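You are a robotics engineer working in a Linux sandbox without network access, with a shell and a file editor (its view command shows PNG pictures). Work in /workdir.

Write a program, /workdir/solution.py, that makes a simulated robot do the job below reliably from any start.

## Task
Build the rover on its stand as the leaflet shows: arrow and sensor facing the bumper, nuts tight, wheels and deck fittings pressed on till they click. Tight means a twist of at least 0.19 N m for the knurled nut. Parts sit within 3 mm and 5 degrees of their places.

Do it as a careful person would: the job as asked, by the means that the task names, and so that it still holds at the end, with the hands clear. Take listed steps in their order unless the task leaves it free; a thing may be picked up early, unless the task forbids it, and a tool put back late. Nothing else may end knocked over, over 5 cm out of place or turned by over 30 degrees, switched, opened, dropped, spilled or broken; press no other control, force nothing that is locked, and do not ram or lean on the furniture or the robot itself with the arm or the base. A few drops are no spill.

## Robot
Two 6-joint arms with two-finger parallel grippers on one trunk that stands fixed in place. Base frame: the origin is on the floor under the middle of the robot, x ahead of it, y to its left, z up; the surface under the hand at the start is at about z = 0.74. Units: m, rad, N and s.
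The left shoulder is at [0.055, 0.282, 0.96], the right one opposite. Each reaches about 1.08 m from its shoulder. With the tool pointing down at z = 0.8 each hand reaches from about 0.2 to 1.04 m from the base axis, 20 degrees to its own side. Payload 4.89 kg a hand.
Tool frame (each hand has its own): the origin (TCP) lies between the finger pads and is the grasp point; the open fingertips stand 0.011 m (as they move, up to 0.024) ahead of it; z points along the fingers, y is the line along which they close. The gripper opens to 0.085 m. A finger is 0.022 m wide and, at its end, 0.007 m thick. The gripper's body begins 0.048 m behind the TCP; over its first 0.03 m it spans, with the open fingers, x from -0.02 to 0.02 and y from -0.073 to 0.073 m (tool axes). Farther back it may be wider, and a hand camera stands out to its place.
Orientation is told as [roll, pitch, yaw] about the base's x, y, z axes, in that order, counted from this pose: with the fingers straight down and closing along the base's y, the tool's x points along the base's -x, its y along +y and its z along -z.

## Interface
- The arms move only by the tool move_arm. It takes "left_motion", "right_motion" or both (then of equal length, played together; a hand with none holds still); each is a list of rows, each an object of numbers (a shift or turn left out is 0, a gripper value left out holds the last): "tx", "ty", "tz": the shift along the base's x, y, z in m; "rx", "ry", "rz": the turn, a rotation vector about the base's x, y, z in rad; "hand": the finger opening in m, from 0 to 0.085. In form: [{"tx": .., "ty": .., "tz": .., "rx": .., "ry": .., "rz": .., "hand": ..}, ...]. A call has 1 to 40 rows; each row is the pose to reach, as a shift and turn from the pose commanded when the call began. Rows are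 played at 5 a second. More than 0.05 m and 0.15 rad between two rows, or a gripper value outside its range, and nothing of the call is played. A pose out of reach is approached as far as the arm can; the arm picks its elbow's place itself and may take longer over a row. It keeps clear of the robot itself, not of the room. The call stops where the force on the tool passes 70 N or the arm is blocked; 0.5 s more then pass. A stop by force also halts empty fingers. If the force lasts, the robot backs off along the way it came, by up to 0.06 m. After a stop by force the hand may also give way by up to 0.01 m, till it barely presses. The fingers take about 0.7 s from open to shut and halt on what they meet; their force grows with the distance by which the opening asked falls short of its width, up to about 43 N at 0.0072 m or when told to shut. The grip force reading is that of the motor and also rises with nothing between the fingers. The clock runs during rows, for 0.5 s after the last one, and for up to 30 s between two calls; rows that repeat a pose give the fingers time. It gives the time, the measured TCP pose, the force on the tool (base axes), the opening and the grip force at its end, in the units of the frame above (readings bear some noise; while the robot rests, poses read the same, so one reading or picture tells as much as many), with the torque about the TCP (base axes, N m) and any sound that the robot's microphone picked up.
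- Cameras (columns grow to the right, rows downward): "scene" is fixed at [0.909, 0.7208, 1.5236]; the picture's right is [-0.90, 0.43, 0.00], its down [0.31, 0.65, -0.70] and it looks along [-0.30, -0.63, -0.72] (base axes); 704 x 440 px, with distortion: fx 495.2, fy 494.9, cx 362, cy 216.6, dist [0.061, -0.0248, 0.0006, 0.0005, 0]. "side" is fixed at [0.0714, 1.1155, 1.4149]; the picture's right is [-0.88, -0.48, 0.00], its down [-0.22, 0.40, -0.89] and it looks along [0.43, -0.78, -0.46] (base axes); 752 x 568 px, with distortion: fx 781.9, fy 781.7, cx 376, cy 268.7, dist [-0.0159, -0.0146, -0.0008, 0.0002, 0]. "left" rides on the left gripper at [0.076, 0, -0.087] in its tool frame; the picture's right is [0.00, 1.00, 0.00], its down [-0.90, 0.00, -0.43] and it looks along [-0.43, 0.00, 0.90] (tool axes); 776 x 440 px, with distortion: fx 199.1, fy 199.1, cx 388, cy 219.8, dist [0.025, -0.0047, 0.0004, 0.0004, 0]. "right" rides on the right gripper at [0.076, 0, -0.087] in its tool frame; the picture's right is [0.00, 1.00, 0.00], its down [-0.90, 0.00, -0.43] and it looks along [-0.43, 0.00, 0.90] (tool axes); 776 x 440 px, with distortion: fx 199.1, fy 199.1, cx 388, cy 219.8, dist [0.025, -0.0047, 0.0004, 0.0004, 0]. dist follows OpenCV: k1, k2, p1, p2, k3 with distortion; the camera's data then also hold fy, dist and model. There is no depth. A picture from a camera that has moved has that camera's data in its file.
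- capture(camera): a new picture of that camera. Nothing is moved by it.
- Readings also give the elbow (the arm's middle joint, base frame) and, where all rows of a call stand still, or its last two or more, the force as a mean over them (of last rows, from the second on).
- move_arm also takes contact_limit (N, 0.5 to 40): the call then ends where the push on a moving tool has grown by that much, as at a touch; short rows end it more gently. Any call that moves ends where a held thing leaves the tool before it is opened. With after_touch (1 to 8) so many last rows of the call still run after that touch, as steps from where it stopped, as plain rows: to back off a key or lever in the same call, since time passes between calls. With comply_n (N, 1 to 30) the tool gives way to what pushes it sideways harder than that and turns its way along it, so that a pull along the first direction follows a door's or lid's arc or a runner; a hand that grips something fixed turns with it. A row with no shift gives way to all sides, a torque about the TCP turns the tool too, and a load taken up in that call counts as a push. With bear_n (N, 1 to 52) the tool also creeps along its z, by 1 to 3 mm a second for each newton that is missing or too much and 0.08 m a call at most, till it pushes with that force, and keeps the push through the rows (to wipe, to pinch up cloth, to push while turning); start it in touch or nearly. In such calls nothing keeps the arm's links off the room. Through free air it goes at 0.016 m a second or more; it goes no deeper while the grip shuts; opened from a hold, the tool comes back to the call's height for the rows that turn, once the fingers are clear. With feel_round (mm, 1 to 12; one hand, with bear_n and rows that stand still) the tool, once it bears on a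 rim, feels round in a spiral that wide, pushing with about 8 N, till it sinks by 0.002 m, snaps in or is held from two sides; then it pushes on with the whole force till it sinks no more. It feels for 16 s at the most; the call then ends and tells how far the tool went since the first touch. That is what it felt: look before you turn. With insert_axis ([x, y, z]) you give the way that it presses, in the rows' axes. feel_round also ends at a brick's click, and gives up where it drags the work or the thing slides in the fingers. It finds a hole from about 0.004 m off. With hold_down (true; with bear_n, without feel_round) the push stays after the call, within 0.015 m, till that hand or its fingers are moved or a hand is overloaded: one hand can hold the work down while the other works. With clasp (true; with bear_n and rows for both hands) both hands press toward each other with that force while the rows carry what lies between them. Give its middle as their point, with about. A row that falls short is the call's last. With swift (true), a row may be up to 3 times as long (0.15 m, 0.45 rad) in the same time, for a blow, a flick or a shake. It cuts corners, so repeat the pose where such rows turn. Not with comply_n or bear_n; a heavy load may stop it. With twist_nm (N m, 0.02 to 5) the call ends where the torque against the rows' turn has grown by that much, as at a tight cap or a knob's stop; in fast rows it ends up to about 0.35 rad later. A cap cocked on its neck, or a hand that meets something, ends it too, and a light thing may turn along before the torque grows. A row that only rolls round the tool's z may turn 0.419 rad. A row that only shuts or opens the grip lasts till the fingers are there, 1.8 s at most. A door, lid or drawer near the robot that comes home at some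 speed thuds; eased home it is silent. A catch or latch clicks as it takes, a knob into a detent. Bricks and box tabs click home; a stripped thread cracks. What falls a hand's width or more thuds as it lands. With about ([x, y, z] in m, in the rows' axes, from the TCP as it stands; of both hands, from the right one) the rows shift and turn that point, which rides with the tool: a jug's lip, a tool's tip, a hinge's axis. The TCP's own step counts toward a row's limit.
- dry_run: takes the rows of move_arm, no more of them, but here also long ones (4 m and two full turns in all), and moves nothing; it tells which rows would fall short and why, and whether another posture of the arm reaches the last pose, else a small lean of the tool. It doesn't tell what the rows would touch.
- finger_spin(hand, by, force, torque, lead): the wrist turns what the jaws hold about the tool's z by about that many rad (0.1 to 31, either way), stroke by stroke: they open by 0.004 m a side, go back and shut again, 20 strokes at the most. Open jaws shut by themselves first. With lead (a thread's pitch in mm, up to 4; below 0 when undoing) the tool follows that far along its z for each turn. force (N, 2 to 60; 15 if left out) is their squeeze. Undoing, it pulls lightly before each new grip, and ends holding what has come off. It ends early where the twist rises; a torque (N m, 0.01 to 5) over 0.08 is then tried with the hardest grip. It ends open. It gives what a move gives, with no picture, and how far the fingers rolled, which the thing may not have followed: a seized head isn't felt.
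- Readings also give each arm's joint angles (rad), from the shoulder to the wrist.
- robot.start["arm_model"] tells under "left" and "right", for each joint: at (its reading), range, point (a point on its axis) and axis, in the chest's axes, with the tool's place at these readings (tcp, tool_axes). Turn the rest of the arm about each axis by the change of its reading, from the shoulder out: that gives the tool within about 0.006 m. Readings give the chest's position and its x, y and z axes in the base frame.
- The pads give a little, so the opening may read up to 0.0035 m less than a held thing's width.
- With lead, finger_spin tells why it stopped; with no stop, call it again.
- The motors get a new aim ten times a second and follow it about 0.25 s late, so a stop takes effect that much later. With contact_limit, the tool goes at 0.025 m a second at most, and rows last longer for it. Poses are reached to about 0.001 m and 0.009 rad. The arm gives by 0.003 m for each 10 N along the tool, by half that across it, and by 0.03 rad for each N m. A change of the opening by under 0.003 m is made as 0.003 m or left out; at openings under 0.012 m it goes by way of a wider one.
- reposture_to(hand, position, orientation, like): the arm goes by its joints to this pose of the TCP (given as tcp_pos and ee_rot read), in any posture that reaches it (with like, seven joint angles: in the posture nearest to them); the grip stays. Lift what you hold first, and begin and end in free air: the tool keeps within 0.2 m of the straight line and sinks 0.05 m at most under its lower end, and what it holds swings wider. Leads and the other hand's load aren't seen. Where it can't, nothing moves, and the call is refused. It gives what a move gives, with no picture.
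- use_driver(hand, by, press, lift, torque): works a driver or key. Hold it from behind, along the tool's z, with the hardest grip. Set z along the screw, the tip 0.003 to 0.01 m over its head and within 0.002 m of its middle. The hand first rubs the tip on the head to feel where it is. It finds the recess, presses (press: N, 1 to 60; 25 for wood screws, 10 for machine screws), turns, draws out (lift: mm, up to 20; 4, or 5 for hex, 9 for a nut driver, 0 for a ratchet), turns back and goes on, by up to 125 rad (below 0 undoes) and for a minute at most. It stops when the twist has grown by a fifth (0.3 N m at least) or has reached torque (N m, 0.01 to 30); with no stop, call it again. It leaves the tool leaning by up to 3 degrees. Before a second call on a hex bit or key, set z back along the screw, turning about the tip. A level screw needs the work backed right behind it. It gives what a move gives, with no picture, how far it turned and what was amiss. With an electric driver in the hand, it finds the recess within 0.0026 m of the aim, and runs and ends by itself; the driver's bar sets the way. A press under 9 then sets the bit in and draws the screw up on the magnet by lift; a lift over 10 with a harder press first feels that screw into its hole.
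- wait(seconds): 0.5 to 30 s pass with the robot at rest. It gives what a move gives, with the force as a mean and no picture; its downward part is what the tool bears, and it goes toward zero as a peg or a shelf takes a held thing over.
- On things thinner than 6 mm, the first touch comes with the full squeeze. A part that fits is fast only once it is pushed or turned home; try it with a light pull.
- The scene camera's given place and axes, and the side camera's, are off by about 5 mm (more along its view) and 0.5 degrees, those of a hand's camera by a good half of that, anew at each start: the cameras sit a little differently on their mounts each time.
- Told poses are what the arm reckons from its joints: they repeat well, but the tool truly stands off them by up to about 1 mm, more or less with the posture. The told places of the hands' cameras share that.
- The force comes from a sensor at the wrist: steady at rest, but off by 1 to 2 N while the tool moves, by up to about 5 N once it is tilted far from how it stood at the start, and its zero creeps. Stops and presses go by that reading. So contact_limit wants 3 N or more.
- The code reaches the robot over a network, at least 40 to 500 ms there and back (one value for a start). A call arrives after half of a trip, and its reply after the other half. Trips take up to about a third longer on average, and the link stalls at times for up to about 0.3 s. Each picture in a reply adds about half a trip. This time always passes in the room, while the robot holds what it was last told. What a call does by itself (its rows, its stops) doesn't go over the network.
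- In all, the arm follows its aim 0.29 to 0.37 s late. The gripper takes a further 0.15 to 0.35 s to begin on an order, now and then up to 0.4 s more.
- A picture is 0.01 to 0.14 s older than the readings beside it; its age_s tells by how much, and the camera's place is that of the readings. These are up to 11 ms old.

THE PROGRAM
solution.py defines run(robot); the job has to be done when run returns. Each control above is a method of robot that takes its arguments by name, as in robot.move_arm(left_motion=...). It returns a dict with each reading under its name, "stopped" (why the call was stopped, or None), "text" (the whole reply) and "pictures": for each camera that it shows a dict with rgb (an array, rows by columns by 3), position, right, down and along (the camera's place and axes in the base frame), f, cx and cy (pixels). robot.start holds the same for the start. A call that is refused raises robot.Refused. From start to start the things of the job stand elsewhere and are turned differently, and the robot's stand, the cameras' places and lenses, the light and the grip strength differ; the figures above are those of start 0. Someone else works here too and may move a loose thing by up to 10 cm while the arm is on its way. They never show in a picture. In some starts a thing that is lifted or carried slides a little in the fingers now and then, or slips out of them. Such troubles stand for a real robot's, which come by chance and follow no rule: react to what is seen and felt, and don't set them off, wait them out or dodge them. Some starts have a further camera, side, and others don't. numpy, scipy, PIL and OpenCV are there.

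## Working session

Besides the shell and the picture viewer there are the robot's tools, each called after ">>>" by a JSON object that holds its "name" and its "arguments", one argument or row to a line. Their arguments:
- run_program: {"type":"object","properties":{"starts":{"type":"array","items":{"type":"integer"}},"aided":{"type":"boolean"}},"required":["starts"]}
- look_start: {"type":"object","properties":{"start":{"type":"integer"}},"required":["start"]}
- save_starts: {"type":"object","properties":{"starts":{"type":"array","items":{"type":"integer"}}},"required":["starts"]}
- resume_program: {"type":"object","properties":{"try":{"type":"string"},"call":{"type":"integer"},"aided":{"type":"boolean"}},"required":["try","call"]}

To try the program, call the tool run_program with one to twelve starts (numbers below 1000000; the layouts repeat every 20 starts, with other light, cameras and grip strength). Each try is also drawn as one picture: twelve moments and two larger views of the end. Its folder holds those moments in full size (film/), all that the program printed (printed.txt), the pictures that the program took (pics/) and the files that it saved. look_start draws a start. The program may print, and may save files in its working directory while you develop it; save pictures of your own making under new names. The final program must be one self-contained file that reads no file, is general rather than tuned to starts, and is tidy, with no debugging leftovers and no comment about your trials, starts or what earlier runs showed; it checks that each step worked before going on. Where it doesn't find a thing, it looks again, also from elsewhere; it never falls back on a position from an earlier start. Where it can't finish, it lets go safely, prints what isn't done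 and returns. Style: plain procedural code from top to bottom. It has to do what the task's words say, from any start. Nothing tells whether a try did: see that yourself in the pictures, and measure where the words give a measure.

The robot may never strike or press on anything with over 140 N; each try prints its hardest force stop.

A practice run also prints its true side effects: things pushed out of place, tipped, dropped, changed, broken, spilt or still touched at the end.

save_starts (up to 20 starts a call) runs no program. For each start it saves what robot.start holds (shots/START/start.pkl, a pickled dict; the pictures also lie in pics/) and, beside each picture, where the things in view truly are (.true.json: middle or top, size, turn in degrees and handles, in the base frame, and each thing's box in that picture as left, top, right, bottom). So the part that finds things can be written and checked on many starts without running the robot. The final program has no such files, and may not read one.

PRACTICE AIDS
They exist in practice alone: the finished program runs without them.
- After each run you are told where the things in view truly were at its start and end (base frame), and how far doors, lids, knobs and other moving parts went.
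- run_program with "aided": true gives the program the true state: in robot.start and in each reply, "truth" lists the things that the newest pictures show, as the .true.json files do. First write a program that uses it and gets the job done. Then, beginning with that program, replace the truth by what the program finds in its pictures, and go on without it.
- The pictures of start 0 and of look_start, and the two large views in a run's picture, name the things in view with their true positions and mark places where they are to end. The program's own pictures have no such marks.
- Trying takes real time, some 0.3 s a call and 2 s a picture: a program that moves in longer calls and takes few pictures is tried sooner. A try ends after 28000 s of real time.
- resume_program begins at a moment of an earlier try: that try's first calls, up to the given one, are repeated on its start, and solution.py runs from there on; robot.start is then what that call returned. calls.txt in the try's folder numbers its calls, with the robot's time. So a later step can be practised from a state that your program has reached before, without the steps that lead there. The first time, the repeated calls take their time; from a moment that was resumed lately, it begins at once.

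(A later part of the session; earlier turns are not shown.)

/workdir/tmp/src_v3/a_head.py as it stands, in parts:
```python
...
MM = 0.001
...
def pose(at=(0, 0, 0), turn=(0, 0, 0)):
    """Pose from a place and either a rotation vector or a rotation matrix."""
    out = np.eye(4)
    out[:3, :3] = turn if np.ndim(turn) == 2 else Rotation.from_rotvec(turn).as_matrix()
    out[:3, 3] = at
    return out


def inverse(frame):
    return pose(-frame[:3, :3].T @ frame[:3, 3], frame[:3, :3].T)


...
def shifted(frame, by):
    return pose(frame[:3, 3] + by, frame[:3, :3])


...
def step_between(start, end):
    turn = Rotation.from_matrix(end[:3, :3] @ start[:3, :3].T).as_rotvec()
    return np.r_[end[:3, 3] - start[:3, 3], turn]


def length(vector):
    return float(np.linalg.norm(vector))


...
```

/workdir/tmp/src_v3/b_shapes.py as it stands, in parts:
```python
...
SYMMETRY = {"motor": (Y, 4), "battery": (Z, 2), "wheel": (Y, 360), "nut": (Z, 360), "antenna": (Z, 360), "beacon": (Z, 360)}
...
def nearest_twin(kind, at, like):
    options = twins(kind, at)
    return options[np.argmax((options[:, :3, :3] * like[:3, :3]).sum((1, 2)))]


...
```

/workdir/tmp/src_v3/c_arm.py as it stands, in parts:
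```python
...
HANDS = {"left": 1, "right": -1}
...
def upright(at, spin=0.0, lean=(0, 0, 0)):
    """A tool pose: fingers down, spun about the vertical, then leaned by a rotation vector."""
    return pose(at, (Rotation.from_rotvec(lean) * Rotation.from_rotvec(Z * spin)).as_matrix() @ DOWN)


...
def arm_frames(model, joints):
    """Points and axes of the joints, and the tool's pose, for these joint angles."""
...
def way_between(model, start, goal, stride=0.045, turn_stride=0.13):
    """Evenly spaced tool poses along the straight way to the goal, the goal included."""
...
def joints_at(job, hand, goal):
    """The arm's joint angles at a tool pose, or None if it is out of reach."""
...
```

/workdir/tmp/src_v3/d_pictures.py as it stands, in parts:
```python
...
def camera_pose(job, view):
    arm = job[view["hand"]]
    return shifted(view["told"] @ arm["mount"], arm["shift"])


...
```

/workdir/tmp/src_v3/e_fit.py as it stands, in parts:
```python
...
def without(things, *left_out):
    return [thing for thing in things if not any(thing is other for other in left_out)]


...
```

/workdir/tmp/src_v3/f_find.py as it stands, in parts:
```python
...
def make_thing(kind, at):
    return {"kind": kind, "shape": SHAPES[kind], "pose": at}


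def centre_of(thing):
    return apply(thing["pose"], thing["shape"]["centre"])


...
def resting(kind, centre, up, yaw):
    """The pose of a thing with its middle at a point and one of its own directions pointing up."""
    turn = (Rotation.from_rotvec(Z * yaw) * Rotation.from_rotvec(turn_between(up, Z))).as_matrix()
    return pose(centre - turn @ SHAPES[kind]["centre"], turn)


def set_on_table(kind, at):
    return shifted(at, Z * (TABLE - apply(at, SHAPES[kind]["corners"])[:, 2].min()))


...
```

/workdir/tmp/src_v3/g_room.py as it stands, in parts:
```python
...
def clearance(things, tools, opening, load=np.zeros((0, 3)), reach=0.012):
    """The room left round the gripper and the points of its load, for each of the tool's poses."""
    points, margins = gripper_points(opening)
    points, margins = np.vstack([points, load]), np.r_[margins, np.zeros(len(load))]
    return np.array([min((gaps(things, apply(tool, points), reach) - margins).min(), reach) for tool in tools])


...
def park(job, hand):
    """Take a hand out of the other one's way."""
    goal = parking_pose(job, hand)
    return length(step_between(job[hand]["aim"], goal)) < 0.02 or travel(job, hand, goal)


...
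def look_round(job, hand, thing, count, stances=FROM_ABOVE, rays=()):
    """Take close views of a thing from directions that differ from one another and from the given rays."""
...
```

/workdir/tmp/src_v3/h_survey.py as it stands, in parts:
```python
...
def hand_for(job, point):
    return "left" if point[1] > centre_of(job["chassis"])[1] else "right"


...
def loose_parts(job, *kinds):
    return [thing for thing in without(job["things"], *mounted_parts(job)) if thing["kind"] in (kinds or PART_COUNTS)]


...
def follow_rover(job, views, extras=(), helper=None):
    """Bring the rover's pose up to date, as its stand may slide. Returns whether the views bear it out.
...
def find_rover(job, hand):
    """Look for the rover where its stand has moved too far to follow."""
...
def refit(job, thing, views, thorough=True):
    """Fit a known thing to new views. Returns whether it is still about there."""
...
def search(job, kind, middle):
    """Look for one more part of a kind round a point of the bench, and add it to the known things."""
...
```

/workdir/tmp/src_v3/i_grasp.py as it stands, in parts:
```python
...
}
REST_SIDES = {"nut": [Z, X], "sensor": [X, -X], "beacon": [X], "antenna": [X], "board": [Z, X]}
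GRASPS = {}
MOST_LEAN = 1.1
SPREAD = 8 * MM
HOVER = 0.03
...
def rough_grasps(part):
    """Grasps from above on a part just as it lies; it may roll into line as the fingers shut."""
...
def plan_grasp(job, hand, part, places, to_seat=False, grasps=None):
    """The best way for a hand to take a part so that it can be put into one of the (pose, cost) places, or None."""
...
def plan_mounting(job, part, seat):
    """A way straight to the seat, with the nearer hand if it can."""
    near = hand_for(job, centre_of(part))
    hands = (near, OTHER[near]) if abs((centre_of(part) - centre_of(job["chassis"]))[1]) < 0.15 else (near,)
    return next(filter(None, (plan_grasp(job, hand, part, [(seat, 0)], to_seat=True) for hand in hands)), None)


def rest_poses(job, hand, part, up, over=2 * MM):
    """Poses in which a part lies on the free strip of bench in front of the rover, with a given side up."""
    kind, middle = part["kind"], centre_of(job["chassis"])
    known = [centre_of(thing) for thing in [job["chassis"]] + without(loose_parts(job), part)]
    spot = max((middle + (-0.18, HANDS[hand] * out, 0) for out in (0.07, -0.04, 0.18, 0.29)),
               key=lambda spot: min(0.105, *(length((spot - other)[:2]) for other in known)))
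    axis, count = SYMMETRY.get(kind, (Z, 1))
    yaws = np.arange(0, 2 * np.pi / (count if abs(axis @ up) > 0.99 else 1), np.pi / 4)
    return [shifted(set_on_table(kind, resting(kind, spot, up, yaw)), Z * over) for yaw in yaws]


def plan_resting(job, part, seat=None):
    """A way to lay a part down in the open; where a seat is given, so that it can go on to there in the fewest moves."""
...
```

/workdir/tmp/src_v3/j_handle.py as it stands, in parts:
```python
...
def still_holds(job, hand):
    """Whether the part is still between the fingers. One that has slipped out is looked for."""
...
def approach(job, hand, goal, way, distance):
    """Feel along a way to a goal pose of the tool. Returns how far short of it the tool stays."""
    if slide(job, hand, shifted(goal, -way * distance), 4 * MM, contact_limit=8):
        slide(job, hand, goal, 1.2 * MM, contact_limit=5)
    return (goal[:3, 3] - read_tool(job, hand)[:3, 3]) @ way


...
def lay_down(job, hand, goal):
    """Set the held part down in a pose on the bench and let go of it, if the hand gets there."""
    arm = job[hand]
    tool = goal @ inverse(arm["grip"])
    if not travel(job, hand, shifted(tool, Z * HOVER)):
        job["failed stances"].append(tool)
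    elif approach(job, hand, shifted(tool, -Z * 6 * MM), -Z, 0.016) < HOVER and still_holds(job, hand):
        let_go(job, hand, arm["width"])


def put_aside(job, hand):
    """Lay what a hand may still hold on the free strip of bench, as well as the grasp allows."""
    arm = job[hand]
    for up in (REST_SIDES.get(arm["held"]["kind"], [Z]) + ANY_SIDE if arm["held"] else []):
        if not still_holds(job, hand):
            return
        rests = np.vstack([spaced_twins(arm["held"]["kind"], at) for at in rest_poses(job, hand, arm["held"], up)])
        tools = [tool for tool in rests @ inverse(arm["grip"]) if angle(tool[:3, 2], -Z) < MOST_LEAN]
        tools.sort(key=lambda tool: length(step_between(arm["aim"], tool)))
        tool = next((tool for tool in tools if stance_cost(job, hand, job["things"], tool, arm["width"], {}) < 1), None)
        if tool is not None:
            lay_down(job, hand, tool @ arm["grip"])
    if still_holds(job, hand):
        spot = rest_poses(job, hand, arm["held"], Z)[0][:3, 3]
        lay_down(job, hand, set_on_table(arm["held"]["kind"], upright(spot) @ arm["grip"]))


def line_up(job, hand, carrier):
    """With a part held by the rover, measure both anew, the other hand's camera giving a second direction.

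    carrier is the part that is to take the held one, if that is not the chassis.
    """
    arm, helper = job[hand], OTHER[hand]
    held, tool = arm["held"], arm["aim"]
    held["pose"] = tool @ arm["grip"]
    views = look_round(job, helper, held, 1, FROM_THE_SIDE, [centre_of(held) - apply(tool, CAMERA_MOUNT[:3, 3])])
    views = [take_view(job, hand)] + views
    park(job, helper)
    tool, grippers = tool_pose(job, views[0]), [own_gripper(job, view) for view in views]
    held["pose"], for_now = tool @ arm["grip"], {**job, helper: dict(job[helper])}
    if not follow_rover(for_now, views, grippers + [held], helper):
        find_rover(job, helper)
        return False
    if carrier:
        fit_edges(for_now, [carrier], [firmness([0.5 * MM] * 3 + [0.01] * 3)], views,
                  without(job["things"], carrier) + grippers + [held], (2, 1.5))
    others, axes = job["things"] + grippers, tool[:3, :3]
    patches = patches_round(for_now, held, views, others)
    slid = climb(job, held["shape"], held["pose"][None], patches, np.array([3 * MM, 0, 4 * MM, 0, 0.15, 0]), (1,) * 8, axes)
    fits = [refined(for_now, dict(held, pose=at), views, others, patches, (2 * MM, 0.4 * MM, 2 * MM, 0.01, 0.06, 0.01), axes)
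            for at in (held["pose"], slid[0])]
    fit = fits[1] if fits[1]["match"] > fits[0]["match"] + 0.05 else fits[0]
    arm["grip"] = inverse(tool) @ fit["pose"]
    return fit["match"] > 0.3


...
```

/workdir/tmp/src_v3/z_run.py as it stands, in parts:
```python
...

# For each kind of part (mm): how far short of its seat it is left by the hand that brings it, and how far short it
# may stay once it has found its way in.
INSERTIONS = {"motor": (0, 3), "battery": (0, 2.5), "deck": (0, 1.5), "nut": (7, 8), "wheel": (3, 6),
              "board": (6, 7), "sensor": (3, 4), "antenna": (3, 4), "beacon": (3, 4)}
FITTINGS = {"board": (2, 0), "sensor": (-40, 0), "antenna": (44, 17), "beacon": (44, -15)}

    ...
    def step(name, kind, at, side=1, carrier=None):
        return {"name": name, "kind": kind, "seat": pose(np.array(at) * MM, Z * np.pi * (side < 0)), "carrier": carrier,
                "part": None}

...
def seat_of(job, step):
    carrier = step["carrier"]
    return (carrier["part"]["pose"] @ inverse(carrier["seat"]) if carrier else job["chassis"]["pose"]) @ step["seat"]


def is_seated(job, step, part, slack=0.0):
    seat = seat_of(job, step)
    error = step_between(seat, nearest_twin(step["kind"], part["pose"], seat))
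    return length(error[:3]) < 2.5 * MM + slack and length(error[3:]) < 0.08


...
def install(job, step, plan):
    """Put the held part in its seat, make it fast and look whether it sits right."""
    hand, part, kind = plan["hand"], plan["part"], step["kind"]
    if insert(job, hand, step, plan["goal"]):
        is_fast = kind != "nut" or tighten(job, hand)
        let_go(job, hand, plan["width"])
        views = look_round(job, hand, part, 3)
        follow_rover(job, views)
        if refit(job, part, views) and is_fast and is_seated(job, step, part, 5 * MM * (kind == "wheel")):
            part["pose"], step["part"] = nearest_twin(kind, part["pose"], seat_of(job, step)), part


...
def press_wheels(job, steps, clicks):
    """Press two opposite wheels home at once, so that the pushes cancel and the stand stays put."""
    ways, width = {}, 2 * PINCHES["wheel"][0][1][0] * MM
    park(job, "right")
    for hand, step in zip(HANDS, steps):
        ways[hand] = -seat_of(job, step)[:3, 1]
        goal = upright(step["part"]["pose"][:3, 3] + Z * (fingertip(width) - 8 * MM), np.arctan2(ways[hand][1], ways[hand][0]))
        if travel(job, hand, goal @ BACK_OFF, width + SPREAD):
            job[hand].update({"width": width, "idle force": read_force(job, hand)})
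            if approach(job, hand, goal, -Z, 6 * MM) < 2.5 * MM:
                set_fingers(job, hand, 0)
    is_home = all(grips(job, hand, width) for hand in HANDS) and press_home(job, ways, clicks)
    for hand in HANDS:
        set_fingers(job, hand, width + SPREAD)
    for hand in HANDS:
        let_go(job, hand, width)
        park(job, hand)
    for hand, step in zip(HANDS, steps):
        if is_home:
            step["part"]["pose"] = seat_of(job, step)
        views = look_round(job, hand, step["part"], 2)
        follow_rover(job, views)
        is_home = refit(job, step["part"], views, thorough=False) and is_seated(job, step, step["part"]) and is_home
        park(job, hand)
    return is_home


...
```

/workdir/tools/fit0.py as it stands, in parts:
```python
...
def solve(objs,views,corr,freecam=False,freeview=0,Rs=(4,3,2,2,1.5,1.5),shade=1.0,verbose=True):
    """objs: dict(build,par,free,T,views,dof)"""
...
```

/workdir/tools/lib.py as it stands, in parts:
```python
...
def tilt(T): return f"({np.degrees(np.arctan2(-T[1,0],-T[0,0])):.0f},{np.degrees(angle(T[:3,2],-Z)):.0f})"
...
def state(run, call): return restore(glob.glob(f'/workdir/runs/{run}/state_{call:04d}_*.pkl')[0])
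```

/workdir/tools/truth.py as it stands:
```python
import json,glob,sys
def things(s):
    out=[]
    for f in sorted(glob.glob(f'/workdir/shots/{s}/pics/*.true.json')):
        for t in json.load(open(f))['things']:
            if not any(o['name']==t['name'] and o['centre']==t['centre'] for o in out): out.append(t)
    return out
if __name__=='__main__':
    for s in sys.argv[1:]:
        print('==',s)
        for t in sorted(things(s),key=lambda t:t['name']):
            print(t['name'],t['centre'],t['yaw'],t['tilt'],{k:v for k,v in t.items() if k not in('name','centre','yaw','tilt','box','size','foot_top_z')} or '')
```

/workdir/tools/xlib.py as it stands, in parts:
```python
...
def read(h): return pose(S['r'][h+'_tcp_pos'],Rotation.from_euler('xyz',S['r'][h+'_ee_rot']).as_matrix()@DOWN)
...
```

View /workdir/tmp/a.png

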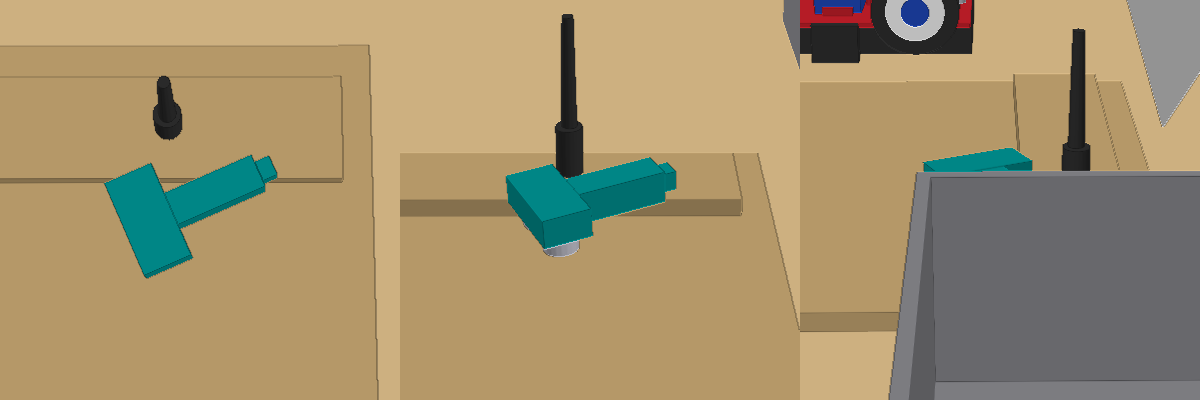

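```bash
cd /workdir; export OMP_NUM_THREADS=1 OPENBLAS_NUM_THREADS=1
cat >> tools/lib.py <<'E'
def pl(r,job):
    if not r: return None
    oth=without(job['things'],r['part'])
    return f"{r['hand']} {r['part']['kind']} {'seat' if r['to seat'] else 'REST'} cost {r['cost']:.2f} w {r['width']*1000:.0f} pick {tilt(r['start']@r['grasp'])} room {clearance(oth,[r['start']@r['grasp']],r['width']+SPREAD)*1000} place {tilt(r['goal']@r['grasp'])} room {clearance(oth,[r['goal']@r['grasp']],r['width']+SPREAD)*1000} grip {inverse(r['grasp'])[:3,3]*1000} up {r['goal'][2,:3]}"
E
cat > tmp/v4.py <<'E'
exec(open('/workdir/tools/lib.py').read())
for run,call,kind in (('019_start118',726,'sensor'),('019_start109',804,'antenna')):
    job=state(run,call); job['least room']=0.8*MM
    part=loose_parts(job,kind)[0]; step=[s for s in job['steps'] if s['kind']==kind][0]; seat=seat_of(job,step)
    print(run,'mount',pl(plan_mounting(job,part,seat),job)); print('anyrest',pl(plan_resting(job,part),job))
    lifted=dict(job,things=without(job['things'],part))
    for up in REST_SIDES[kind]:
        for at in rest_poses(job,'right',part,up):
            print(up,at[:3,3]*1000,pl(plan_mounting(lifted,dict(part,pose=at),seat),lifted), '|', bool(plan_grasp(job,'right',part,[(at,0)])))
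E
time python3 tmp/v4.py; grep -h "plan.* sensor\|plan.* antenna\|plan.* beacon" runs/019_start1{03,04,08,12,13,14,15,16,17}/trace.txt | cut -c1-170
```

```text
019_start118 mount None
anyrest right sensor REST cost 0.45 w 16 pick (-66,4) room [3.58] place (0,0) room [11.8] grip [-25.5    0.    19.96] up [1. 0. 0.]
[1. 0. 0.] [ 593.8 -189.6  756. ] None | True
[1. 0. 0.] [ 585.35 -169.2   756.  ] None | True
[1. 0. 0.] [ 564.95 -160.75  756.  ] None | True
[1. 0. 0.] [ 544.55 -169.2   756.  ] None | True
[1. 0. 0.] [ 536.1 -189.6  756. ] None | True
[1. 0. 0.] [ 544.55 -210.    756.  ] None | True
[1. 0. 0.] [ 564.95 -218.45  756.  ] None | True
[1. 0. 0.] [ 585.35 -210.    756.  ] None | True
[-1. -0. -0.] [ 536.1 -189.6  750.4] right sensor seat cost 1.22 w 16 pick (-0,30) room [3.76] place (-1,60) room [7.55] grip [19.25  0.   33.96] up [-0. -0.  1.] | False
[-1. -0. -0.] [ 544.55 -210.    750.4 ] right sensor seat cost 1.24 w 16 pick (45,30) room [3.76] place (-1,60) room [7.55] grip [19.25  0.   33.96] up [-0. -0.  1.] | False
[-1. -0. -0.] [ 564.95 -218.45  750.4 ] right sensor seat cost 1.26 w 16 pick (90,30) room [3.76] place (-1,60) room [7.55] grip [19.25  0.   33.96] up [-0. -0.  1.] | False
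[-1. -0. -0.] [ 585.35 -210.    750.4 ] right sensor seat cost 1.29 w 16 pick (135,30) room [3.76] place (-1,60) room [7.55] grip [19.25  0.   33.96] up [-0. -0.  1.] | False
[-1. -0. -0.] [ 593.8 -189.6  750.4] right sensor seat cost 1.31 w 16 pick (-0,30) room [3.76] place (179,60) room [7.55] grip [-19.25  -0.    33.96] up [-0. -0.  1.] | False
[-1. -0. -0.] [ 585.35 -169.2   750.4 ] right sensor seat cost 1.29 w 16 pick (-135,30) room [3.76] place (-1,60) room [7.55] grip [19.25  0.   33.96] up [-0. -0.  1.] | False
[-1. -0. -0.] [ 564.95 -160.75  750.4 ] right sensor seat cost 1.27 w 16 pick (-90,30) room [3.76] place (-1,60) room [7.55] grip [19.25  0.   33.96] up [-0. -0.  1.] | False
[-1. -0. -0.] [ 544.55 -169.2   750.4 ] right sensor seat cost 1.24 w 16 pick (-45,30) room [3.76] place (-1,60) room [7.55] grip [19.25  0.   33.96] up [-0. -0.  1.] | False
019_start109 mount None
anyrest right antenna REST cost 0.42 w 13 pick (0,0) room [3.34] place (0,0) room [5.53] grip [-16.    -0.    21.49] up [-0.  1.  0.]
[1. 0. 0.] [ 600.76 -130.26  748.34] left antenna seat cost 1.61 w 13 pick (0,30) room [1.71] place (81,60) room [4.2] grip [-13.86  -0.    30.99] up [ 0.   -0.01  1.  ] | True
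[1. 0. 0.] [ 590.32 -105.05  748.34] left antenna seat cost 1.64 w 13 pick (45,30) room [1.71] place (81,60) room [4.2] grip [-13.86  -0.    30.99] up [ 0.   -0.01  1.  ] | True
[1. 0. 0.] [565.11 -94.61 748.34] right antenna seat cost 1.64 w 13 pick (-90,60) room [1.74] place (6,30) room [3.52] grip [ 3.    0.   35.35] up [-0.01  0.    1.  ] | True
[1. 0. 0.] [ 539.9  -105.05  748.34] left antenna seat cost 1.64 w 13 pick (-45,30) room [1.71] place (-99,60) room [4.2] grip [13.86  0.   30.99] up [ 0.   -0.01  1.  ] | True
[1. 0. 0.] [ 529.46 -130.26  748.34] left antenna seat cost 1.62 w 13 pick (0,30) room [1.71] place (-99,60) room [4.2] grip [13.86  0.   30.99] up [ 0.   -0.01  1.  ] | True
[1. 0. 0.] [ 539.9  -155.47  748.34] left antenna seat cost 1.64 w 13 pick (45,30) room [1.71] place (-99,60) room [4.2] grip [13.86  0.   30.99] up [ 0.   -0.01  1.  ] | True
[1. 0. 0.] [ 565.11 -165.91  748.34] right antenna seat cost 1.63 w 13 pick (90,60) room [1.74] place (6,30) room [3.52] grip [ 3.    0.   35.35] up [-0.01  0.    1.  ] | True
[1. 0. 0.] [ 590.32 -155.47  748.34] right antenna seat cost 1.65 w 13 pick (135,60) room [1.74] place (6,30) room [3.52] grip [ 3.    0.   35.35] up [-0.01  0.    1.  ] | True
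[332|635]  plan right sensor REST least 0.8 cost 0.51 w 16 pick spin -6 lean 12 room [3.6] place spin 0 lean 15 room [9.9] grip [24.5  0.  14.2] 6.7s
[349|667]  plan right sensor REST least 0.8 cost 0.31 w 16 pick spin 1 lean 8 room [3.5] place spin 0 lean 0 room [9.8] grip [28.  0. 18.] 1.9s
[726|1738]  plan right sensor REST least 0.8 cost 1.29 w 45 pick spin -0 lean 8 room [6.1] place spin 90 lean 0 room [9.8] grip [51.1  0.  14.3] 17.2s
[745|1792]  plan right sensor seat least 0.8 cost 0.99 w 45 pick spin 90 lean 53 room [4.2] place spin 180 lean 30 room [12.] grip [23.1  0.  60. ] 0.5s
[776|1844]  plan right sensor REST least 0.8 cost 1.32 w 45 pick spin 80 lean 7 room [6.3] place spin 90 lean 0 room [9.8] grip [51.1  0.  14.3] 11.8s
[795|1892]  plan right sensor seat least 0.8 cost 0.97 w 45 pick spin 89 lean 53 room [4.5] place spin 180 lean 30 room [12.] grip [23.1  0.  60. ] 0.4s
[840|1978]  plan right antenna seat least 0.8 cost 0.43 w 13 pick spin 6 lean 15 room [7.] place spin 8 lean 15 room [6.3] grip [ 4.1  0.  33.4] 2.8s
[934|2137]  plan right beacon seat least 0.8 cost 1.97 w 18 pick spin 60 lean 32 room [1.8] place spin 108 lean 60 room [1.3] grip [12.1  0.  29.9] 2.7s
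[663|1500]  plan right sensor REST least 0.8 cost 1.40 w 45 pick spin -161 lean 17 room [4.1] place spin 0 lean 0 room [12.] grip [-51.1   0.   16.8] 21.3s
[686|1566]  plan right sensor seat least 0.8 cost 0.84 w 45 pick spin 1 lean 37 room [4.4] place spin -2 lean 45 room [12.] grip [-34.4   0.   51.8] 0.1s
[727|1637]  plan right antenna seat least 0.8 cost 0.39 w 13 pick spin 7 lean 30 room [5.] place spin -2 lean 30 room [4.1] grip [-10.5   0.   29.4] 2.5s
[768|1708]  plan right beacon seat least 0.8 cost 1.40 w 18 pick spin -8 lean 5 room [3.7] place spin -72 lean 60 room [2.2] grip [-14.6   0.   29.9] 7.4s
[764|1993]  plan right sensor REST least 0.8 cost 1.43 w 45 pick spin 159 lean 18 room [3.6] place spin 0 lean 0 room [12.] grip [-51.1   0.   16.8] 10.2s
[787|2052]  plan right sensor seat least 0.8 cost 0.83 w 45 pick spin 1 lean 37 room [4.6] place spin -0 lean 45 room [12.] grip [-34.4   0.   51.8] 0.1s
[828|2130]  plan right antenna seat least 0.8 cost 0.40 w 13 pick spin 2 lean 30 room [4.6] place spin -4 lean 30 room [4.1] grip [-10.5  -0.   29.4] 2.4s
[871|2213]  plan right beacon seat least 0.8 cost 1.53 w 18 pick spin -43 lean 30 room [3.2] place spin -76 lean 60 room [2.9] grip [-12.1  -0.   29.9] 4.2s
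[648|1623]  plan right sensor REST least 0.8 cost 1.32 w 45 pick spin -33 lean 18 room [4.] place spin -135 lean 15 room [7.2] grip [52.1  0.   0.4] 23.9s
[669|1690]  plan right sensor seat least 0.8 cost 0.88 w 45 pick spin -134 lean 52 room [4.3] place spin 179 lean 30 room [12.] grip [23.1  0.  57. ] 0.4s
[716|1785]  plan right antenna seat least 0.8 cost 0.40 w 13 pick spin 7 lean 30 room [6.3] place spin -16 lean 30 room [4.1] grip [-10.5  -0.   29.4] 2.7s
[761|1864]  plan right beacon seat least 0.8 cost 1.69 w 18 pick spin -6 lean 47 room [2.] place spin -83 lean 45 room [2.1] grip [-9.9 -0.  32.8] 5.3s
[650|1496]  plan right sensor REST least 0.8 cost 1.52 w 45 pick spin -68 lean 22 room [4.4] place spin 45 lean 0 room [12.] grip [-56.1   0.   16.8] 38.2s
[669|1557]  plan left sensor seat least 0.8 cost 0.98 w 45 pick spin -134 lean 52 room [4.8] place spin 180 lean 30 room [12.] grip [23.1  0.  60. ] 3.4s
[725|1660]  plan right antenna seat least 0.8 cost 0.43 w 13 pick spin 11 lean 15 room [8.] place spin 13 lean 15 room [6.3] grip [ 4.1  0.  33.4] 2.9s
[775|1744]  plan right beacon REST least 0.8 cost 2.30 w 35 pick spin -67 lean 30 room [3.6] place spin 0 lean 0 room [7.9] grip [  8.  -10.3  18.7] 45.9s
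[797|1808]  plan right beacon seat least 0.8 cost 1.92 w 18 pick spin 87 lean 62 room [2.3] place spin 111 lean 30 room [1.3] grip [ 2.   0.  33.5] 1.6s
[674|1689]  plan right sensor REST least 0.8 cost 1.39 w 16 pick spin -59 lean 6 room [3.5] place spin 90 lean 0 room [11.8] grip [25.5  0.  20. ] 32.5s
[698|1762]  plan left sensor seat least 0.8 cost 0.87 w 45 pick spin -91 lean 38 room [4.7] place spin -0 lean 45 room [12.] grip [-34.4   0.   51.8] 2.3s
[747|1860]  plan right antenna seat least 0.8 cost 0.43 w 13 pick spin 6 lean 15 room [7.7] place spin 2 lean 15 room [7.1] grip [ 4.1  0.  33.4] 2.6s
[790|1943]  plan right beacon seat least 0.8 cost 1.92 w 18 pick spin 65 lean 32 room [2.2] place spin -83 lean 60 room [1.2] grip [-12.1  -0.   29.9] 4.8s
[642|1465]  plan right sensor REST least 0.8 cost 1.13 w 16 pick spin 10 lean 4 room [6.3] place spin 135 lean 15 room [5.4] grip [24.5  0.  22.7] 34.9s
[661|1528]  plan left sensor seat least 0.8 cost 0.83 w 45 pick spin -44 lean 37 room [4.9] place spin 0 lean 45 room [12.] grip [-34.4   0.   51.8] 3.0s
[710|1615]  plan right antenna seat least 0.8 cost 0.43 w 13 pick spin 12 lean 15 room [7.4] place spin 6 lean 15 room [7.1] grip [ 4.1  0.  33.4] 3.2s
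[753|1694]  plan right beacon seat least 0.8 cost 1.85 w 18 pick spin -76 lean 32 room [1.5] place spin -76 lean 60 room [2.5] grip [-12.1  -0.   29.9] 5.0s
[594|1433]  plan right sensor seat least 0.8 cost 0.68 w 45 pick spin 168 lean 41 room [4.6] place spin -2 lean 30 room [12.] grip [-25.6   0.   60. ] 10.6s
[637|1527]  plan right antenna seat least 0.8 cost 0.41 w 13 pick spin 8 lean 30 room [5.4] place spin -15 lean 30 room [3.6] grip [10.5  0.  29.4] 3.0s
[682|1612]  plan right beacon REST least 0.8 cost 1.73 w 18 pick spin -2 lean 2 room [3.5] place spin 0 lean 0 room [5.3] grip [14.   0.  17.9] 30.5s
[703|1676]  plan right beacon seat least 0.8 cost 2.01 w 18 pick spin -0 lean 33 room [1.5] place spin 103 lean 60 room [1.] grip [ 9.6  0.  28.4] 1.0s
[640|1504]  plan right sensor REST least 0.8 cost 0.86 w 74 pick spin -45 lean 20 room [3.1] place spin -16 lean 20 room [12.] grip [-4.8 28.8 19.4] 15.1s
[663|1561]  plan right sensor seat least 0.8 cost 0.84 w 45 pick spin 69 lean 37 room [5.] place spin 1 lean 45 room [12.] grip [-34.4   0.   51.8] 0.2s
[704|1636]  plan right antenna seat least 0.8 cost 0.39 w 13 pick spin 1 lean 30 room [5.2] place spin 2 lean 30 room [4.1] grip [-10.5  -0.   29.4] 2.7s
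[749|1712]  plan right beacon REST least 0.8 cost 1.95 w 35 pick spin 2 lean 0 room [3.1] place spin 0 lean 0 room [7.9] grip [ 5.  10.3 18.7] 30.9s
[770|1775]  plan right beacon seat least 0.8 cost 1.82 w 18 pick spin 90 lean 31 room [2.] place spin -73 lean 60 room [1.9] grip [-12.1  -0.   29.9] 1.4s
real	0m47.034s
user	0m46.814s
sys	0m0.212s
```

```bash
cd /workdir; cat > tools/odd.sh <<'E'
#!/bin/bash
# odd.sh RUNGLOB : unusual lines of traces
for d in /workdir/runs/$1; do echo "--- $(basename $d)"; grep -v "^          " $d/trace.txt | grep -v "move_arm.*contact F" | grep -E "False|failed|thud|left the tool|pop|put_aside|seems gone|search|REST|refused|passed its limit|out of reach|feel_round|blocked|Traceback|Error|plan None" | sed 's/the commanded pose is now the measured one//; s/np.float64//g; s/move_arm //; s/{.bear_n.: 8, .feel_round.: 3, .insert_axis.*\]} |/FEEL/' | cut -c1-${W:-130}; done
E
chmod +x tools/odd.sh; tools/odd.sh "019_start10[348]"; tools/odd.sh "019_start11[2-7]" | grep -v REST
```

```text
--- 019_start103
[111|230]  right {} | stopped in row 1 (right hand): the held thing left the tool;  F [-0.3, -0.1, -0.2] w 0.0
[113|234]  search motor [ 669.2 -143.7  861.6]
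[127|253]  pick False w 0.0852
[299|583]  quick sensor False 0.46 [ 686.9 -290.7  773.6][140.1 -72.5  30.4] moved [0. 0. 0.]
[308|602]  right {} | stopped in row 1 (right hand): the held thing left the tool;  F [0.0, 0.1, -0.9] w 0.0
[310|606]  search nut [ 771.3 -299.8  856.3]
[324|624]  pick False w 0.0852
[332|635]  quick nut False 0.00 [ 702.  -375.7  755.5][   1.1   -0.5 -105.2] moved [0. 0. 0.]
[332|635]  plan right sensor REST least 0.8 cost 0.51 w 16 pick spin -6 lean 12 room [3.6] place spin 0 lean 15 room [9.9] grip [2
[340|655]  quick beacon False -0.35 [ 635.2 -362.4  757.5][  93.8  -70.2 -157.1] moved [0. 0. 0.]
[340|655]  seems gone beacon
[340|655]  refit beacon False -0.34 [ 635.2 -362.4  757.5][  93.8  -70.2 -157.1] moved [0. 0. 0.]
[340|655]  pick False w 0.0852
[349|667]  quick nut False 0.00 [ 701.9 -376.1  755.6][   2.2   -0.2 -104.6] moved [0. 0. 0.]
[349|667]  plan right sensor REST least 0.8 cost 0.31 w 16 pick spin 1 lean 8 room [3.5] place spin 0 lean 0 room [9.8] grip [28. 
[379|719]  plan right nut REST least 0.8 cost 0.80 w 25 pick spin -87 lean 30 room [4.3] place spin -0 lean 15 room [5.2] grip [-1
[726|1738]  plan right sensor REST least 0.8 cost 1.29 w 45 pick spin -0 lean 8 room [6.1] place spin 90 lean 0 room [9.8] grip [5
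[754|1811]  right {} | stopped in row 1 (right hand): the held thing left the tool;  F [-2.4, 0.7, -2.2] w 0.0332
[756|1815]  search sensor [514.2  33.1 827. ]
[770|1835]  pick False w 0.0852
[776|1844]  plan right sensor REST least 0.8 cost 1.32 w 45 pick spin 80 lean 7 room [6.3] place spin 90 lean 0 room [9.8] grip [5
[878|2052]  search beacon [ 755.6 -259.5  774.5]
[886|2064]  search beacon [755.6 340.5 774.5]
[895|2077]  search beacon [695.6  30.5 774.5]
[904|2090]  search beacon [695.6  50.5 774.5]
[913|2106]  search beacon [ 495.6 -209.5  774.5]
[976|2222]  cpu {'call': 6, 'travel': 10, 'take_view': 5, 'fit_edges': 98, 'refined': 41, 'best_fit': 63, 'find': 42, 'fit_camera'
--- 019_start104
[173|311]  left FEEL the left tool went since the first touch: [0.0002, -0.0012, -0.0075] stopped in row 2 (left hand): it sank an
[267|483]  right {} | stopped in row 1 (left hand): the held thing left the tool;  F [-0.2, -0.7, 1.3] w 0.0853
[267|483]  travel failed right [ 655.8 -163.3  974.5][180.   57.3 -88.3] at [ 452.9 -376.6 1000.1][ 179.6    0.1 -178.7]
[277|505]  search deck [681.3  -9.4 889.2]
[663|1500]  plan right sensor REST least 0.8 cost 1.40 w 45 pick spin -161 lean 17 room [4.1] place spin 0 lean 0 room [12.] grip 
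--- 019_start108
[246|529]  left {} | stopped in row 1 (left hand): the held thing left the tool;  F [0.2, 0.1, 0.2] w 0.0
[246|529]  travel failed left [600.3  90.9 843.5][-179.9   -0.1 -179.7] at [728.2 316.4 855.6][179.4  -0.1 -91.5]
[248|533]  search deck [728.6 316.5 895.6]
[310|650]  plan right nut REST least 0.8 cost 1.75 w 25 pick spin 102 lean 6 room [2.2] place spin -60 lean 60 room [4.6] grip [-4
[313|666]  seems gone nut
[313|666]  pick False w 0.0331
[322|680]  plan right nut REST least 0.8 cost 2.00 w 25 pick spin 101 lean 20 room [1.8] place spin 0 lean 15 room [6.6] grip [-7.
[346|745]  plan right nut REST least 0.8 cost 1.51 w 25 pick spin -1 lean 29 room [2.8] place spin -60 lean 60 room [3.8] grip [-4
[399|1024]  plan right nut REST least 0.8 cost 1.48 w 25 pick spin 155 lean 23 room [2.4] place spin -45 lean 45 room [4.] grip [-
[411|1062]  right {} | heard: thud stopped in row 7 (right hand): the held thing left the tool;  F [-0.6, 0.4, -1.3] w 0.0
[411|1062]  travel failed right [426.    9.1 798.3][180. -45. 135.] at [ 726.  -256.1  898. ][161.2  -1.5 -61.5]
[411|1062]  put_aside
[413|1066]  search nut [ 736.8 -249.   935.9]
[434|1104]  plan right nut REST least 0.8 cost 1.50 w 25 pick spin 142 lean 1 room [5.9] place spin 0 lean 0 room [8.7] grip [-2.8
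[457|1169]  plan right nut REST least 0.8 cost 1.60 w 25 pick spin 1 lean 30 room [2.4] place spin -60 lean 60 room [3.8] grip [-4
[764|1993]  quick beacon False 0.00 [ 647.4 -234.2  758.7][-91.3  53.6  45.1] moved [0. 0. 0.]
[764|1993]  plan right sensor REST least 0.8 cost 1.43 w 45 pick spin 159 lean 18 room [3.6] place spin 0 lean 0 room [12.] grip [
[907|2299]  cpu {'call': 6, 'travel': 10, 'fit_edges': 103, 'refined': 45, 'best_fit': 61, 'find': 39, 'fit_camera': 18, 'survey':
--- 019_start112
--- 019_start113
[267|490]  quick sensor False 0.00 [ 681.5 -281.3  759.3][  87.6  -68.2 -155.9] moved [0. 0. 0.]
--- 019_start114
[810|2009]  right FEEL the right tool went since the first touch: [-0.0014, -0.0011, -0.0007] F [2.6, 0.8, 2.6] w 0.0177
--- 019_start115
[221|399]  left {} | stopped in row 10 (left hand): the held thing left the tool;  F [0.5, -0.2, -0.2] w 0.0
[221|399]  travel failed left [699.5  90.9 821.5][180.   -0.1 179.9] at [692.8 159.7 852.5][-179.9    0.1  164.7]
[223|403]  search battery [692.7 159.8 892.6]
--- 019_start116
[548|1357]  quick beacon False 0.52 [ 807.9 -143.8  741.5][-12.9 -24.   14.1] moved [0. 0. 0.]
[730|1732]  right FEEL the right tool went since the first touch: [-0.0001, -0.0011, -0.005] stopped in row 2 (right hand): it san
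--- 019_start117
[72|140]  seems gone motor
[72|140]  pick False w 0.0335
[78|147]  refit motor False -0.49 [521.9 162.  762. ][-0.4 -0.1 -6.2] moved [0. 0. 0.]
[78|147]  search motor [520.4 148.3 762.1]
[296|547]  left FEEL the left tool went since the first touch: [0.0024, 0.0015, -0.0037] stopped in row 2 (left hand): it sank and
[704|1636]  quick beacon False 0.56 [ 779.1 -241.4  743.6][ -12.8   34.6 -160.8] moved [0. 0. 0.]
```

```bash
cd /workdir; export OMP_NUM_THREADS=1 OPENBLAS_NUM_THREADS=1
cat > tmp/v5.py <<'E'
exec(open('/workdir/tools/lib.py').read())
job=state('019_start118',726)
print(job['right']['model']['range'].T, job['right']['model']['at'])
def raw(model,goal,joints):
    for _ in range(60):
        points,axes,tool=arm_frames(model,joints); error=step_between(tool,goal)
        if length(error)<1e-3: return joints
        J=np.c_[np.cross(axes,tool[:3,3]-points),axes].T; step=J.T@np.linalg.solve(J@J.T+1e-5*np.eye(6),error); joints=joints+step*min(1,0.6/np.abs(step).max())
for y in (-0.06,-0.01,0.04,0.09,0.14):
  for x in (0.71,):
    for h in HANDS:
        for spin,lean in ((0,30),(180,30),(0,45)):
            out=[]
            for back,up in ((0,0),(0.04,0),(0,0.03)):
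                g=upright((x+0.012,y,0.865+up),np.radians(spin),Y*np.radians(lean))@pose((0,0,-back)); m=job[h]['model']; j=m['at']
                for t in way_between(m,arm_frames(m,j)[2],g,0.1,0.3): j=raw(m,t,j) if j is not None else None
                out.append('ok ' if joints_at(job,h,g) is not None else 'NO ')
            print(x,y,h,spin,lean,*out,j)
E
time python3 tmp/v5.py
```

```text
[[-2.97 -1.66  0.    0.03 -1.15 -2.97 -3.05]
 [ 2.97  1.95  0.    2.86  4.76  2.97  3.05]] [-0.01  0.14  0.    1.59  1.73  1.57 -0.01]
0.71 -0.06 left 0 30 NO  NO  NO  None
0.71 -0.06 left 180 30 NO  NO  NO  None
0.71 -0.06 left 0 45 NO  NO  NO  None
0.71 -0.06 right 0 30 ok  ok  ok  [0.27 1.06 0.   0.54 1.1  1.43 0.24]
0.71 -0.06 right 180 30 ok  ok  ok  [ 0.27  1.07  0.    0.54  1.09  1.43 -2.9 ]
0.71 -0.06 right 0 45 NO  NO  NO  None
0.71 -0.01 left 0 30 ok  NO  NO  None
0.71 -0.01 left 180 30 ok  NO  NO  None
0.71 -0.01 left 0 45 NO  NO  NO  None
0.71 -0.01 right 0 30 ok  NO  ok  [0.33 1.2  0.   0.28 0.98 1.41 0.29]
0.71 -0.01 right 180 30 ok  NO  ok  [ 0.33  1.19  0.    0.28  0.98  1.41 -2.85]
0.71 -0.01 right 0 45 NO  NO  NO  None
0.71 0.04 left 0 30 ok  NO  ok  [0.3  1.11 0.   0.45 1.06 1.42 0.26]
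0.71 0.04 left 180 30 ok  NO  ok  [ 0.3   1.11  0.    0.46  1.06  1.42 -2.88]
0.71 0.04 left 0 45 NO  NO  NO  None
0.71 0.04 right 0 30 NO  NO  NO  None
0.71 0.04 right 180 30 NO  NO  NO  None
0.71 0.04 right 0 45 NO  NO  NO  None
0.71 0.09 left 0 30 ok  ok  ok  [0.24 1.01 0.   0.64 1.14 1.45 0.21]
0.71 0.09 left 180 30 ok  ok  ok  [ 0.24  1.01  0.    0.64  1.14  1.45 -2.93]
0.71 0.09 left 0 45 NO  NO  NO  None
0.71 0.09 right 0 30 NO  NO  NO  None
0.71 0.09 right 180 30 NO  NO  NO  None
0.71 0.09 right 0 45 NO  NO  NO  None
0.71 0.14 left 0 30 ok  ok  ok  [0.18 0.95 0.   0.76 1.19 1.48 0.16]
0.71 0.14 left 180 30 ok  ok  ok  [ 0.18  0.95  0.    0.76  1.19  1.48 -2.98]
0.71 0.14 left 0 45 ok  NO  NO  [0.17 1.32 0.   0.08 0.61 1.45 0.12]
0.71 0.14 right 0 30 NO  NO  NO  None
0.71 0.14 right 180 30 NO  NO  NO  None
0.71 0.14 right 0 45 NO  NO  NO  None
real	0m3.719s
user	0m3.513s
sys	0m0.180s
```

```bash
cd /workdir; for d in runs/019_*; do echo "$(basename $d) $(grep -o "heard: [a-z, ]*" $d/trace.txt | sed 's/heard: //; s/ stopped.*//' | tr '\n' '|')"; done; cat > tools/stats.py <<'E'
import re,sys,glob,numpy as np
np.set_printoptions(precision=1,suppress=True,linewidth=200)
S={};A={};L={}
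for f in sorted(sum((glob.glob(f'/workdir/runs/{g}/trace.txt') for g in sys.argv[1:]),[])):
    kind=None;prev=''
    for l in open(f):
        if l.startswith('     '): continue
        m=re.search(r'== (.*?)( real|$)',l)
        if m: kind=m[1].split()[-1]
        m=re.search(r'seated .*? (True|False) \[(.*?)\]\[(.*?)\]',l)
        if m: S.setdefault(kind,[]).append([np.linalg.norm(np.array(m[i].split(),float)) for i in (2,3)])
        m=re.search(r'approach \w+ short (\S+)',l)
        if m and 'line_up' in prev: A.setdefault(kind,[]).append(float(m[1]))
        m=re.search(r'line_up True.*\] \[(.*?), (.*?)\]',l)
        if m: L.setdefault(kind,[]).append(max(float(m[1]),float(m[2])))
        if 'move_arm' not in l: prev=l
for k in S: s=np.array(S[k]); print(k,len(s),'seat err med',np.median(s,0),'max',s.max(0),'| short',k in A and np.percentile(A[k],[0,50,90,100]),'| held match',k in L and np.round(np.percentile(L[k],[0,50])*100))
E
python3 tools/stats.py "019_*"
```

```text
019_start101 thud, thud |
019_start103 snap, snap |snap |snap |snap |snap |snap |snap |
019_start104 snap, snap |snap |snap |snap |snap |snap |snap |
019_start108 thud|snap, snap |snap, snap |snap |snap |snap |snap |
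019_start109 snap, snap |snap, snap |snap |snap |thud|
019_start112 snap, snap |snap |snap |snap |snap |snap |snap |
019_start113 snap |snap |snap |snap |snap |snap |snap |snap |
019_start114 snap, snap |snap, snap |snap |snap |snap |snap |
019_start115 snap, snap |snap, snap |snap |snap |snap |snap |
019_start116 snap, snap |snap, snap |snap |snap |snap |snap |
019_start117 snap, snap |snap |snap |snap |snap |snap |snap |
019_start118 snap |snap |snap, snap |snap |
motor 48 seat err med [0.5 1.4] max [1.1 3.4] | short [0.9 1.7 2.1 9.3] | held match [62. 84.]
battery 12 seat err med [0.7 1.8] max [1.5 3.1] | short [0.9 1.9 2.8 3.3] | held match [ 91. 100.]
deck 12 seat err med [0.4 0.2] max [0.8 0.4] | short [1.  1.3 7.  7.5] | held match [ 39. 109.]
nut 23 seat err med [0.4 1.9] max [0.7 5. ] | short [6.  6.9 7.4 8.2] | held match [ 90. 102.]
wheel 44 seat err med [3.3 1.5] max [4.1 2.7] | short [-0.3 -0.   0.4  1. ] | held match [101. 112.]
wheels 44 seat err med [1.  0.9] max [1.6 1.5] | short False | held match False
board 11 seat err med [0.8 1.4] max [1.4 2.2] | short [7.  8.  9.5 9.6] | held match [84. 98.]
sensor 10 seat err med [0.5 0.4] max [0.7 0.7] | short [2.8 3.  4.3 7.5] | held match [86. 92.]
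antenna 9 seat err med [0.8 0.4] max [1.  0.6] | short [2.9 4.1 5.4 8. ] | held match [62. 82.]
beacon 9 seat err med [1.  0.8] max [1.2 1.2] | short [3.  3.7 7.6 8.2] | held match [85. 96.]
```

```bash
cd /workdir; python3 - <<'E'
import re
def sub(f,a,b):
    s=open(f).read(); assert s.count(a)==1,(f,a[:50],s.count(a)); open(f,'w').write(s.replace(a,b))
g='src/i_grasp.py'
sub(g,'''REST_SIDES = {"nut": [Z, X], "sensor": [X, -X], "beacon": [X], "antenna": [X], "board": [Z, X]}
''','''# The sides that are up when a part is laid down on its way (Z for the others), and the places for that, aside of the rover.
REST_SIDES = {"nut": [Z, X], "sensor": [X + 0.13 * Z, -X, -Z], "beacon": [X], "antenna": [X - 0.07 * Z], "board": [Z, X]}
REST_SPOTS = (0.07, -0.04, 0.18, 0.29)
''')
s=open(g).read()
a=s.index('def rest_poses'); 
s=s[:a]+'''def rest_poses(job, hand, part, sides=None, over=2 * MM, spots=REST_SPOTS):
    """Poses in which a part lies just over the free strip of bench in front of the rover, with one of these sides up."""
    kind, middle = part["kind"], centre_of(job["chassis"])
    known = [centre_of(thing) for thing in [job["chassis"]] + without(loose_parts(job), part)]
    spot = max((middle + (-0.18, HANDS[hand] * out, 0) for out in spots),
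               key=lambda spot: min(0.105, *(length((spot - other)[:2]) for other in known)))
    axis, count = SYMMETRY.get(kind, (Z, 1))
    return [shifted(set_on_table(kind, resting(kind, spot, up, yaw)), Z * over) for up in sides or REST_SIDES.get(kind, [Z])
            for yaw in np.arange(0, 2 * np.pi / (count if abs(axis @ up) > 0.99 else 1), np.pi / 4)]


def plan_removal(job, part):
    """A way to lay a part down well out of the way."""
    hand = hand_for(job, centre_of(part))
    return plan_grasp(job, hand, part, [(at, 0) for at in rest_poses(job, hand, part, spots=REST_SPOTS[::-1])])


def plan_turning(job, part, seat):
    """A way to lay a part down so that it can go on from there to its seat in the fewest moves."""
    hand, lifted = hand_for(job, centre_of(part)), dict(job, things=without(job["things"], part))
    rests = rest_poses(job, hand, part)
    lying = [dict(part, pose=set_on_table(part["kind"], at)) for at in rests]
    onward = (plan_mounting(lifted, thing, seat) for thing in lying)
    for _ in range(4):
        places = [(at, plan["cost"]) for at, plan in zip(rests, onward) if plan]
        if places and (plan := plan_grasp(job, hand, part, places)):
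            return plan
        onward = (places and plan_grasp(lifted, hand, thing, places) for thing in lying)
    return None


def plan_rough_move(job, part):
    """A way to carry a part into the open just as it lies, to settle there."""
    hand, grasps = hand_for(job, centre_of(part)), rough_grasps(part)
    places = [(at, 0) for at in rest_poses(job, hand, part, [part["pose"][2, :3]], 6 * MM)]
    return grasps and plan_grasp(job, hand, part, places, grasps=grasps)


def plan_clearing(job, part):
    """A way to take away a neighbour that keeps the hand from a part."""
    near = sorted(without(loose_parts(job), part), key=lambda other: length(centre_of(other) - centre_of(part)))[:4]
    for ignored in [[other] for other in near] + [near]:
        if ignored and plan_removal(dict(job, things=without(job["things"], *ignored)), part):
            return next(filter(None, (plan_removal(job, other) for other in ignored)), None)
    return None


def plan_move(job, part, seat):
    """The next move toward a seat.

    The fingers may graze what lies about only where there is no other move, or where laying the part down has not helped.
    """
    for job["least room"] in (0.8 * MM, -0.4 * MM, -1.6 * MM)[min((part["times laid"] + 1) // 2, 2):]:
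        plan = plan_mounting(job, part, seat)
        if not plan and plan_removal(job, part):
            plan = plan_turning(job, part, seat)
        elif not plan:
            plan = plan_clearing(job, part) or plan_rough_move(job, part)
        if plan:
            return plan
    return plan_rough_move(job, part)


'''
open(g,'w').write(s)
sub('src/f_find.py','''"pose": at}

''','''"pose": at, "times laid": 0}

''')
h='src/j_handle.py'
sub(h,'''    elif approach(job, hand, shifted(tool, -Z * 6 * MM), -Z, 0.016) < HOVER and still_holds(job, hand):
''','''    elif approach(job, hand, shifted(tool, -Z * 6 * MM), -Z, 0.016) < HOVER and still_holds(job, hand):
        arm["held"]["times laid"] += 1
''')
sub(h,'rest_poses(job, hand, arm["held"], up)])','rest_poses(job, hand, arm["held"], [up])])')
sub(h,'rest_poses(job, hand, arm["held"], Z)[0]','rest_poses(job, hand, arm["held"])[0]')
sub(h,'''        find_rover(job, helper)
''','''        park(job, hand)
        find_rover(job, helper)
''')
z='src/z_run.py'
sub(z,'''# For each kind of part (mm): how far short of its seat it is left by the hand that brings it, and how far short it
# may stay once it has found its way in.
INSERTIONS = {"motor": (0, 3), "battery": (0, 2.5), "deck": (0, 1.5), "nut": (7, 8), "wheel": (3, 6),
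              "board": (6, 7), "sensor": (3, 4), "antenna": (3, 4), "beacon": (3, 4)}
''','''# For each kind of part (mm): how far short of its seat it is left by the hand that brings it, how far short it may
# stay once it has found its way in, and how far off it may look when the hand has let go.
INSERTIONS = {"motor": (0, 3, 2.5), "battery": (0, 2.5, 2.5), "deck": (0, 1.5, 2.5), "nut": (7, 8, 4.5), "wheel": (3, 6, 10),
              "board": (6, 7, 4), "sensor": (3, 4, 4), "antenna": (3, 4, 4), "beacon": (3, 4, 4)}
''')
sub(z,'''def is_seated(job, step, part, slack=0.0):
    seat = seat_of(job, step)
    error = step_between(seat, nearest_twin(step["kind"], part["pose"], seat))
    return length(error[:3]) < 2.5 * MM + slack and length(error[3:]) < 0.08
''','''def is_seated(job, step, part, slack):
    seat = seat_of(job, step)
    error = step_between(seat, nearest_twin(step["kind"], part["pose"], seat))
    return length(error[:3]) < slack and length(error[3:]) < slack / 0.03


def looks_seated(job, hand, step, part, slack):
    """Whether a part is seen to sit in its seat; in doubt it is looked at from further directions."""
    views = []
    for _ in range(2):
        views += look_round(job, hand, part, 3, rays=[centre_of(part) - camera_pose(job, view)[:3, 3] for view in views])
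        follow_rover(job, views)
        for thorough in (False, True):
            if refit(job, part, views, thorough) and is_seated(job, step, part, slack):
                return True
    return False
''')
sub(z,'''        views = look_round(job, hand, part, 3)
        follow_rover(job, views)
        if refit(job, part, views) and is_fast and is_seated(job, step, part, 5 * MM * (kind == "wheel")):
''','''        if is_fast and looks_seated(job, hand, step, part, INSERTIONS[kind][2] * MM):
''')
E
grep -n "plan_resting" src/*.py dev/debug.py tmp/plan1.py
```

```text
(no output)
```

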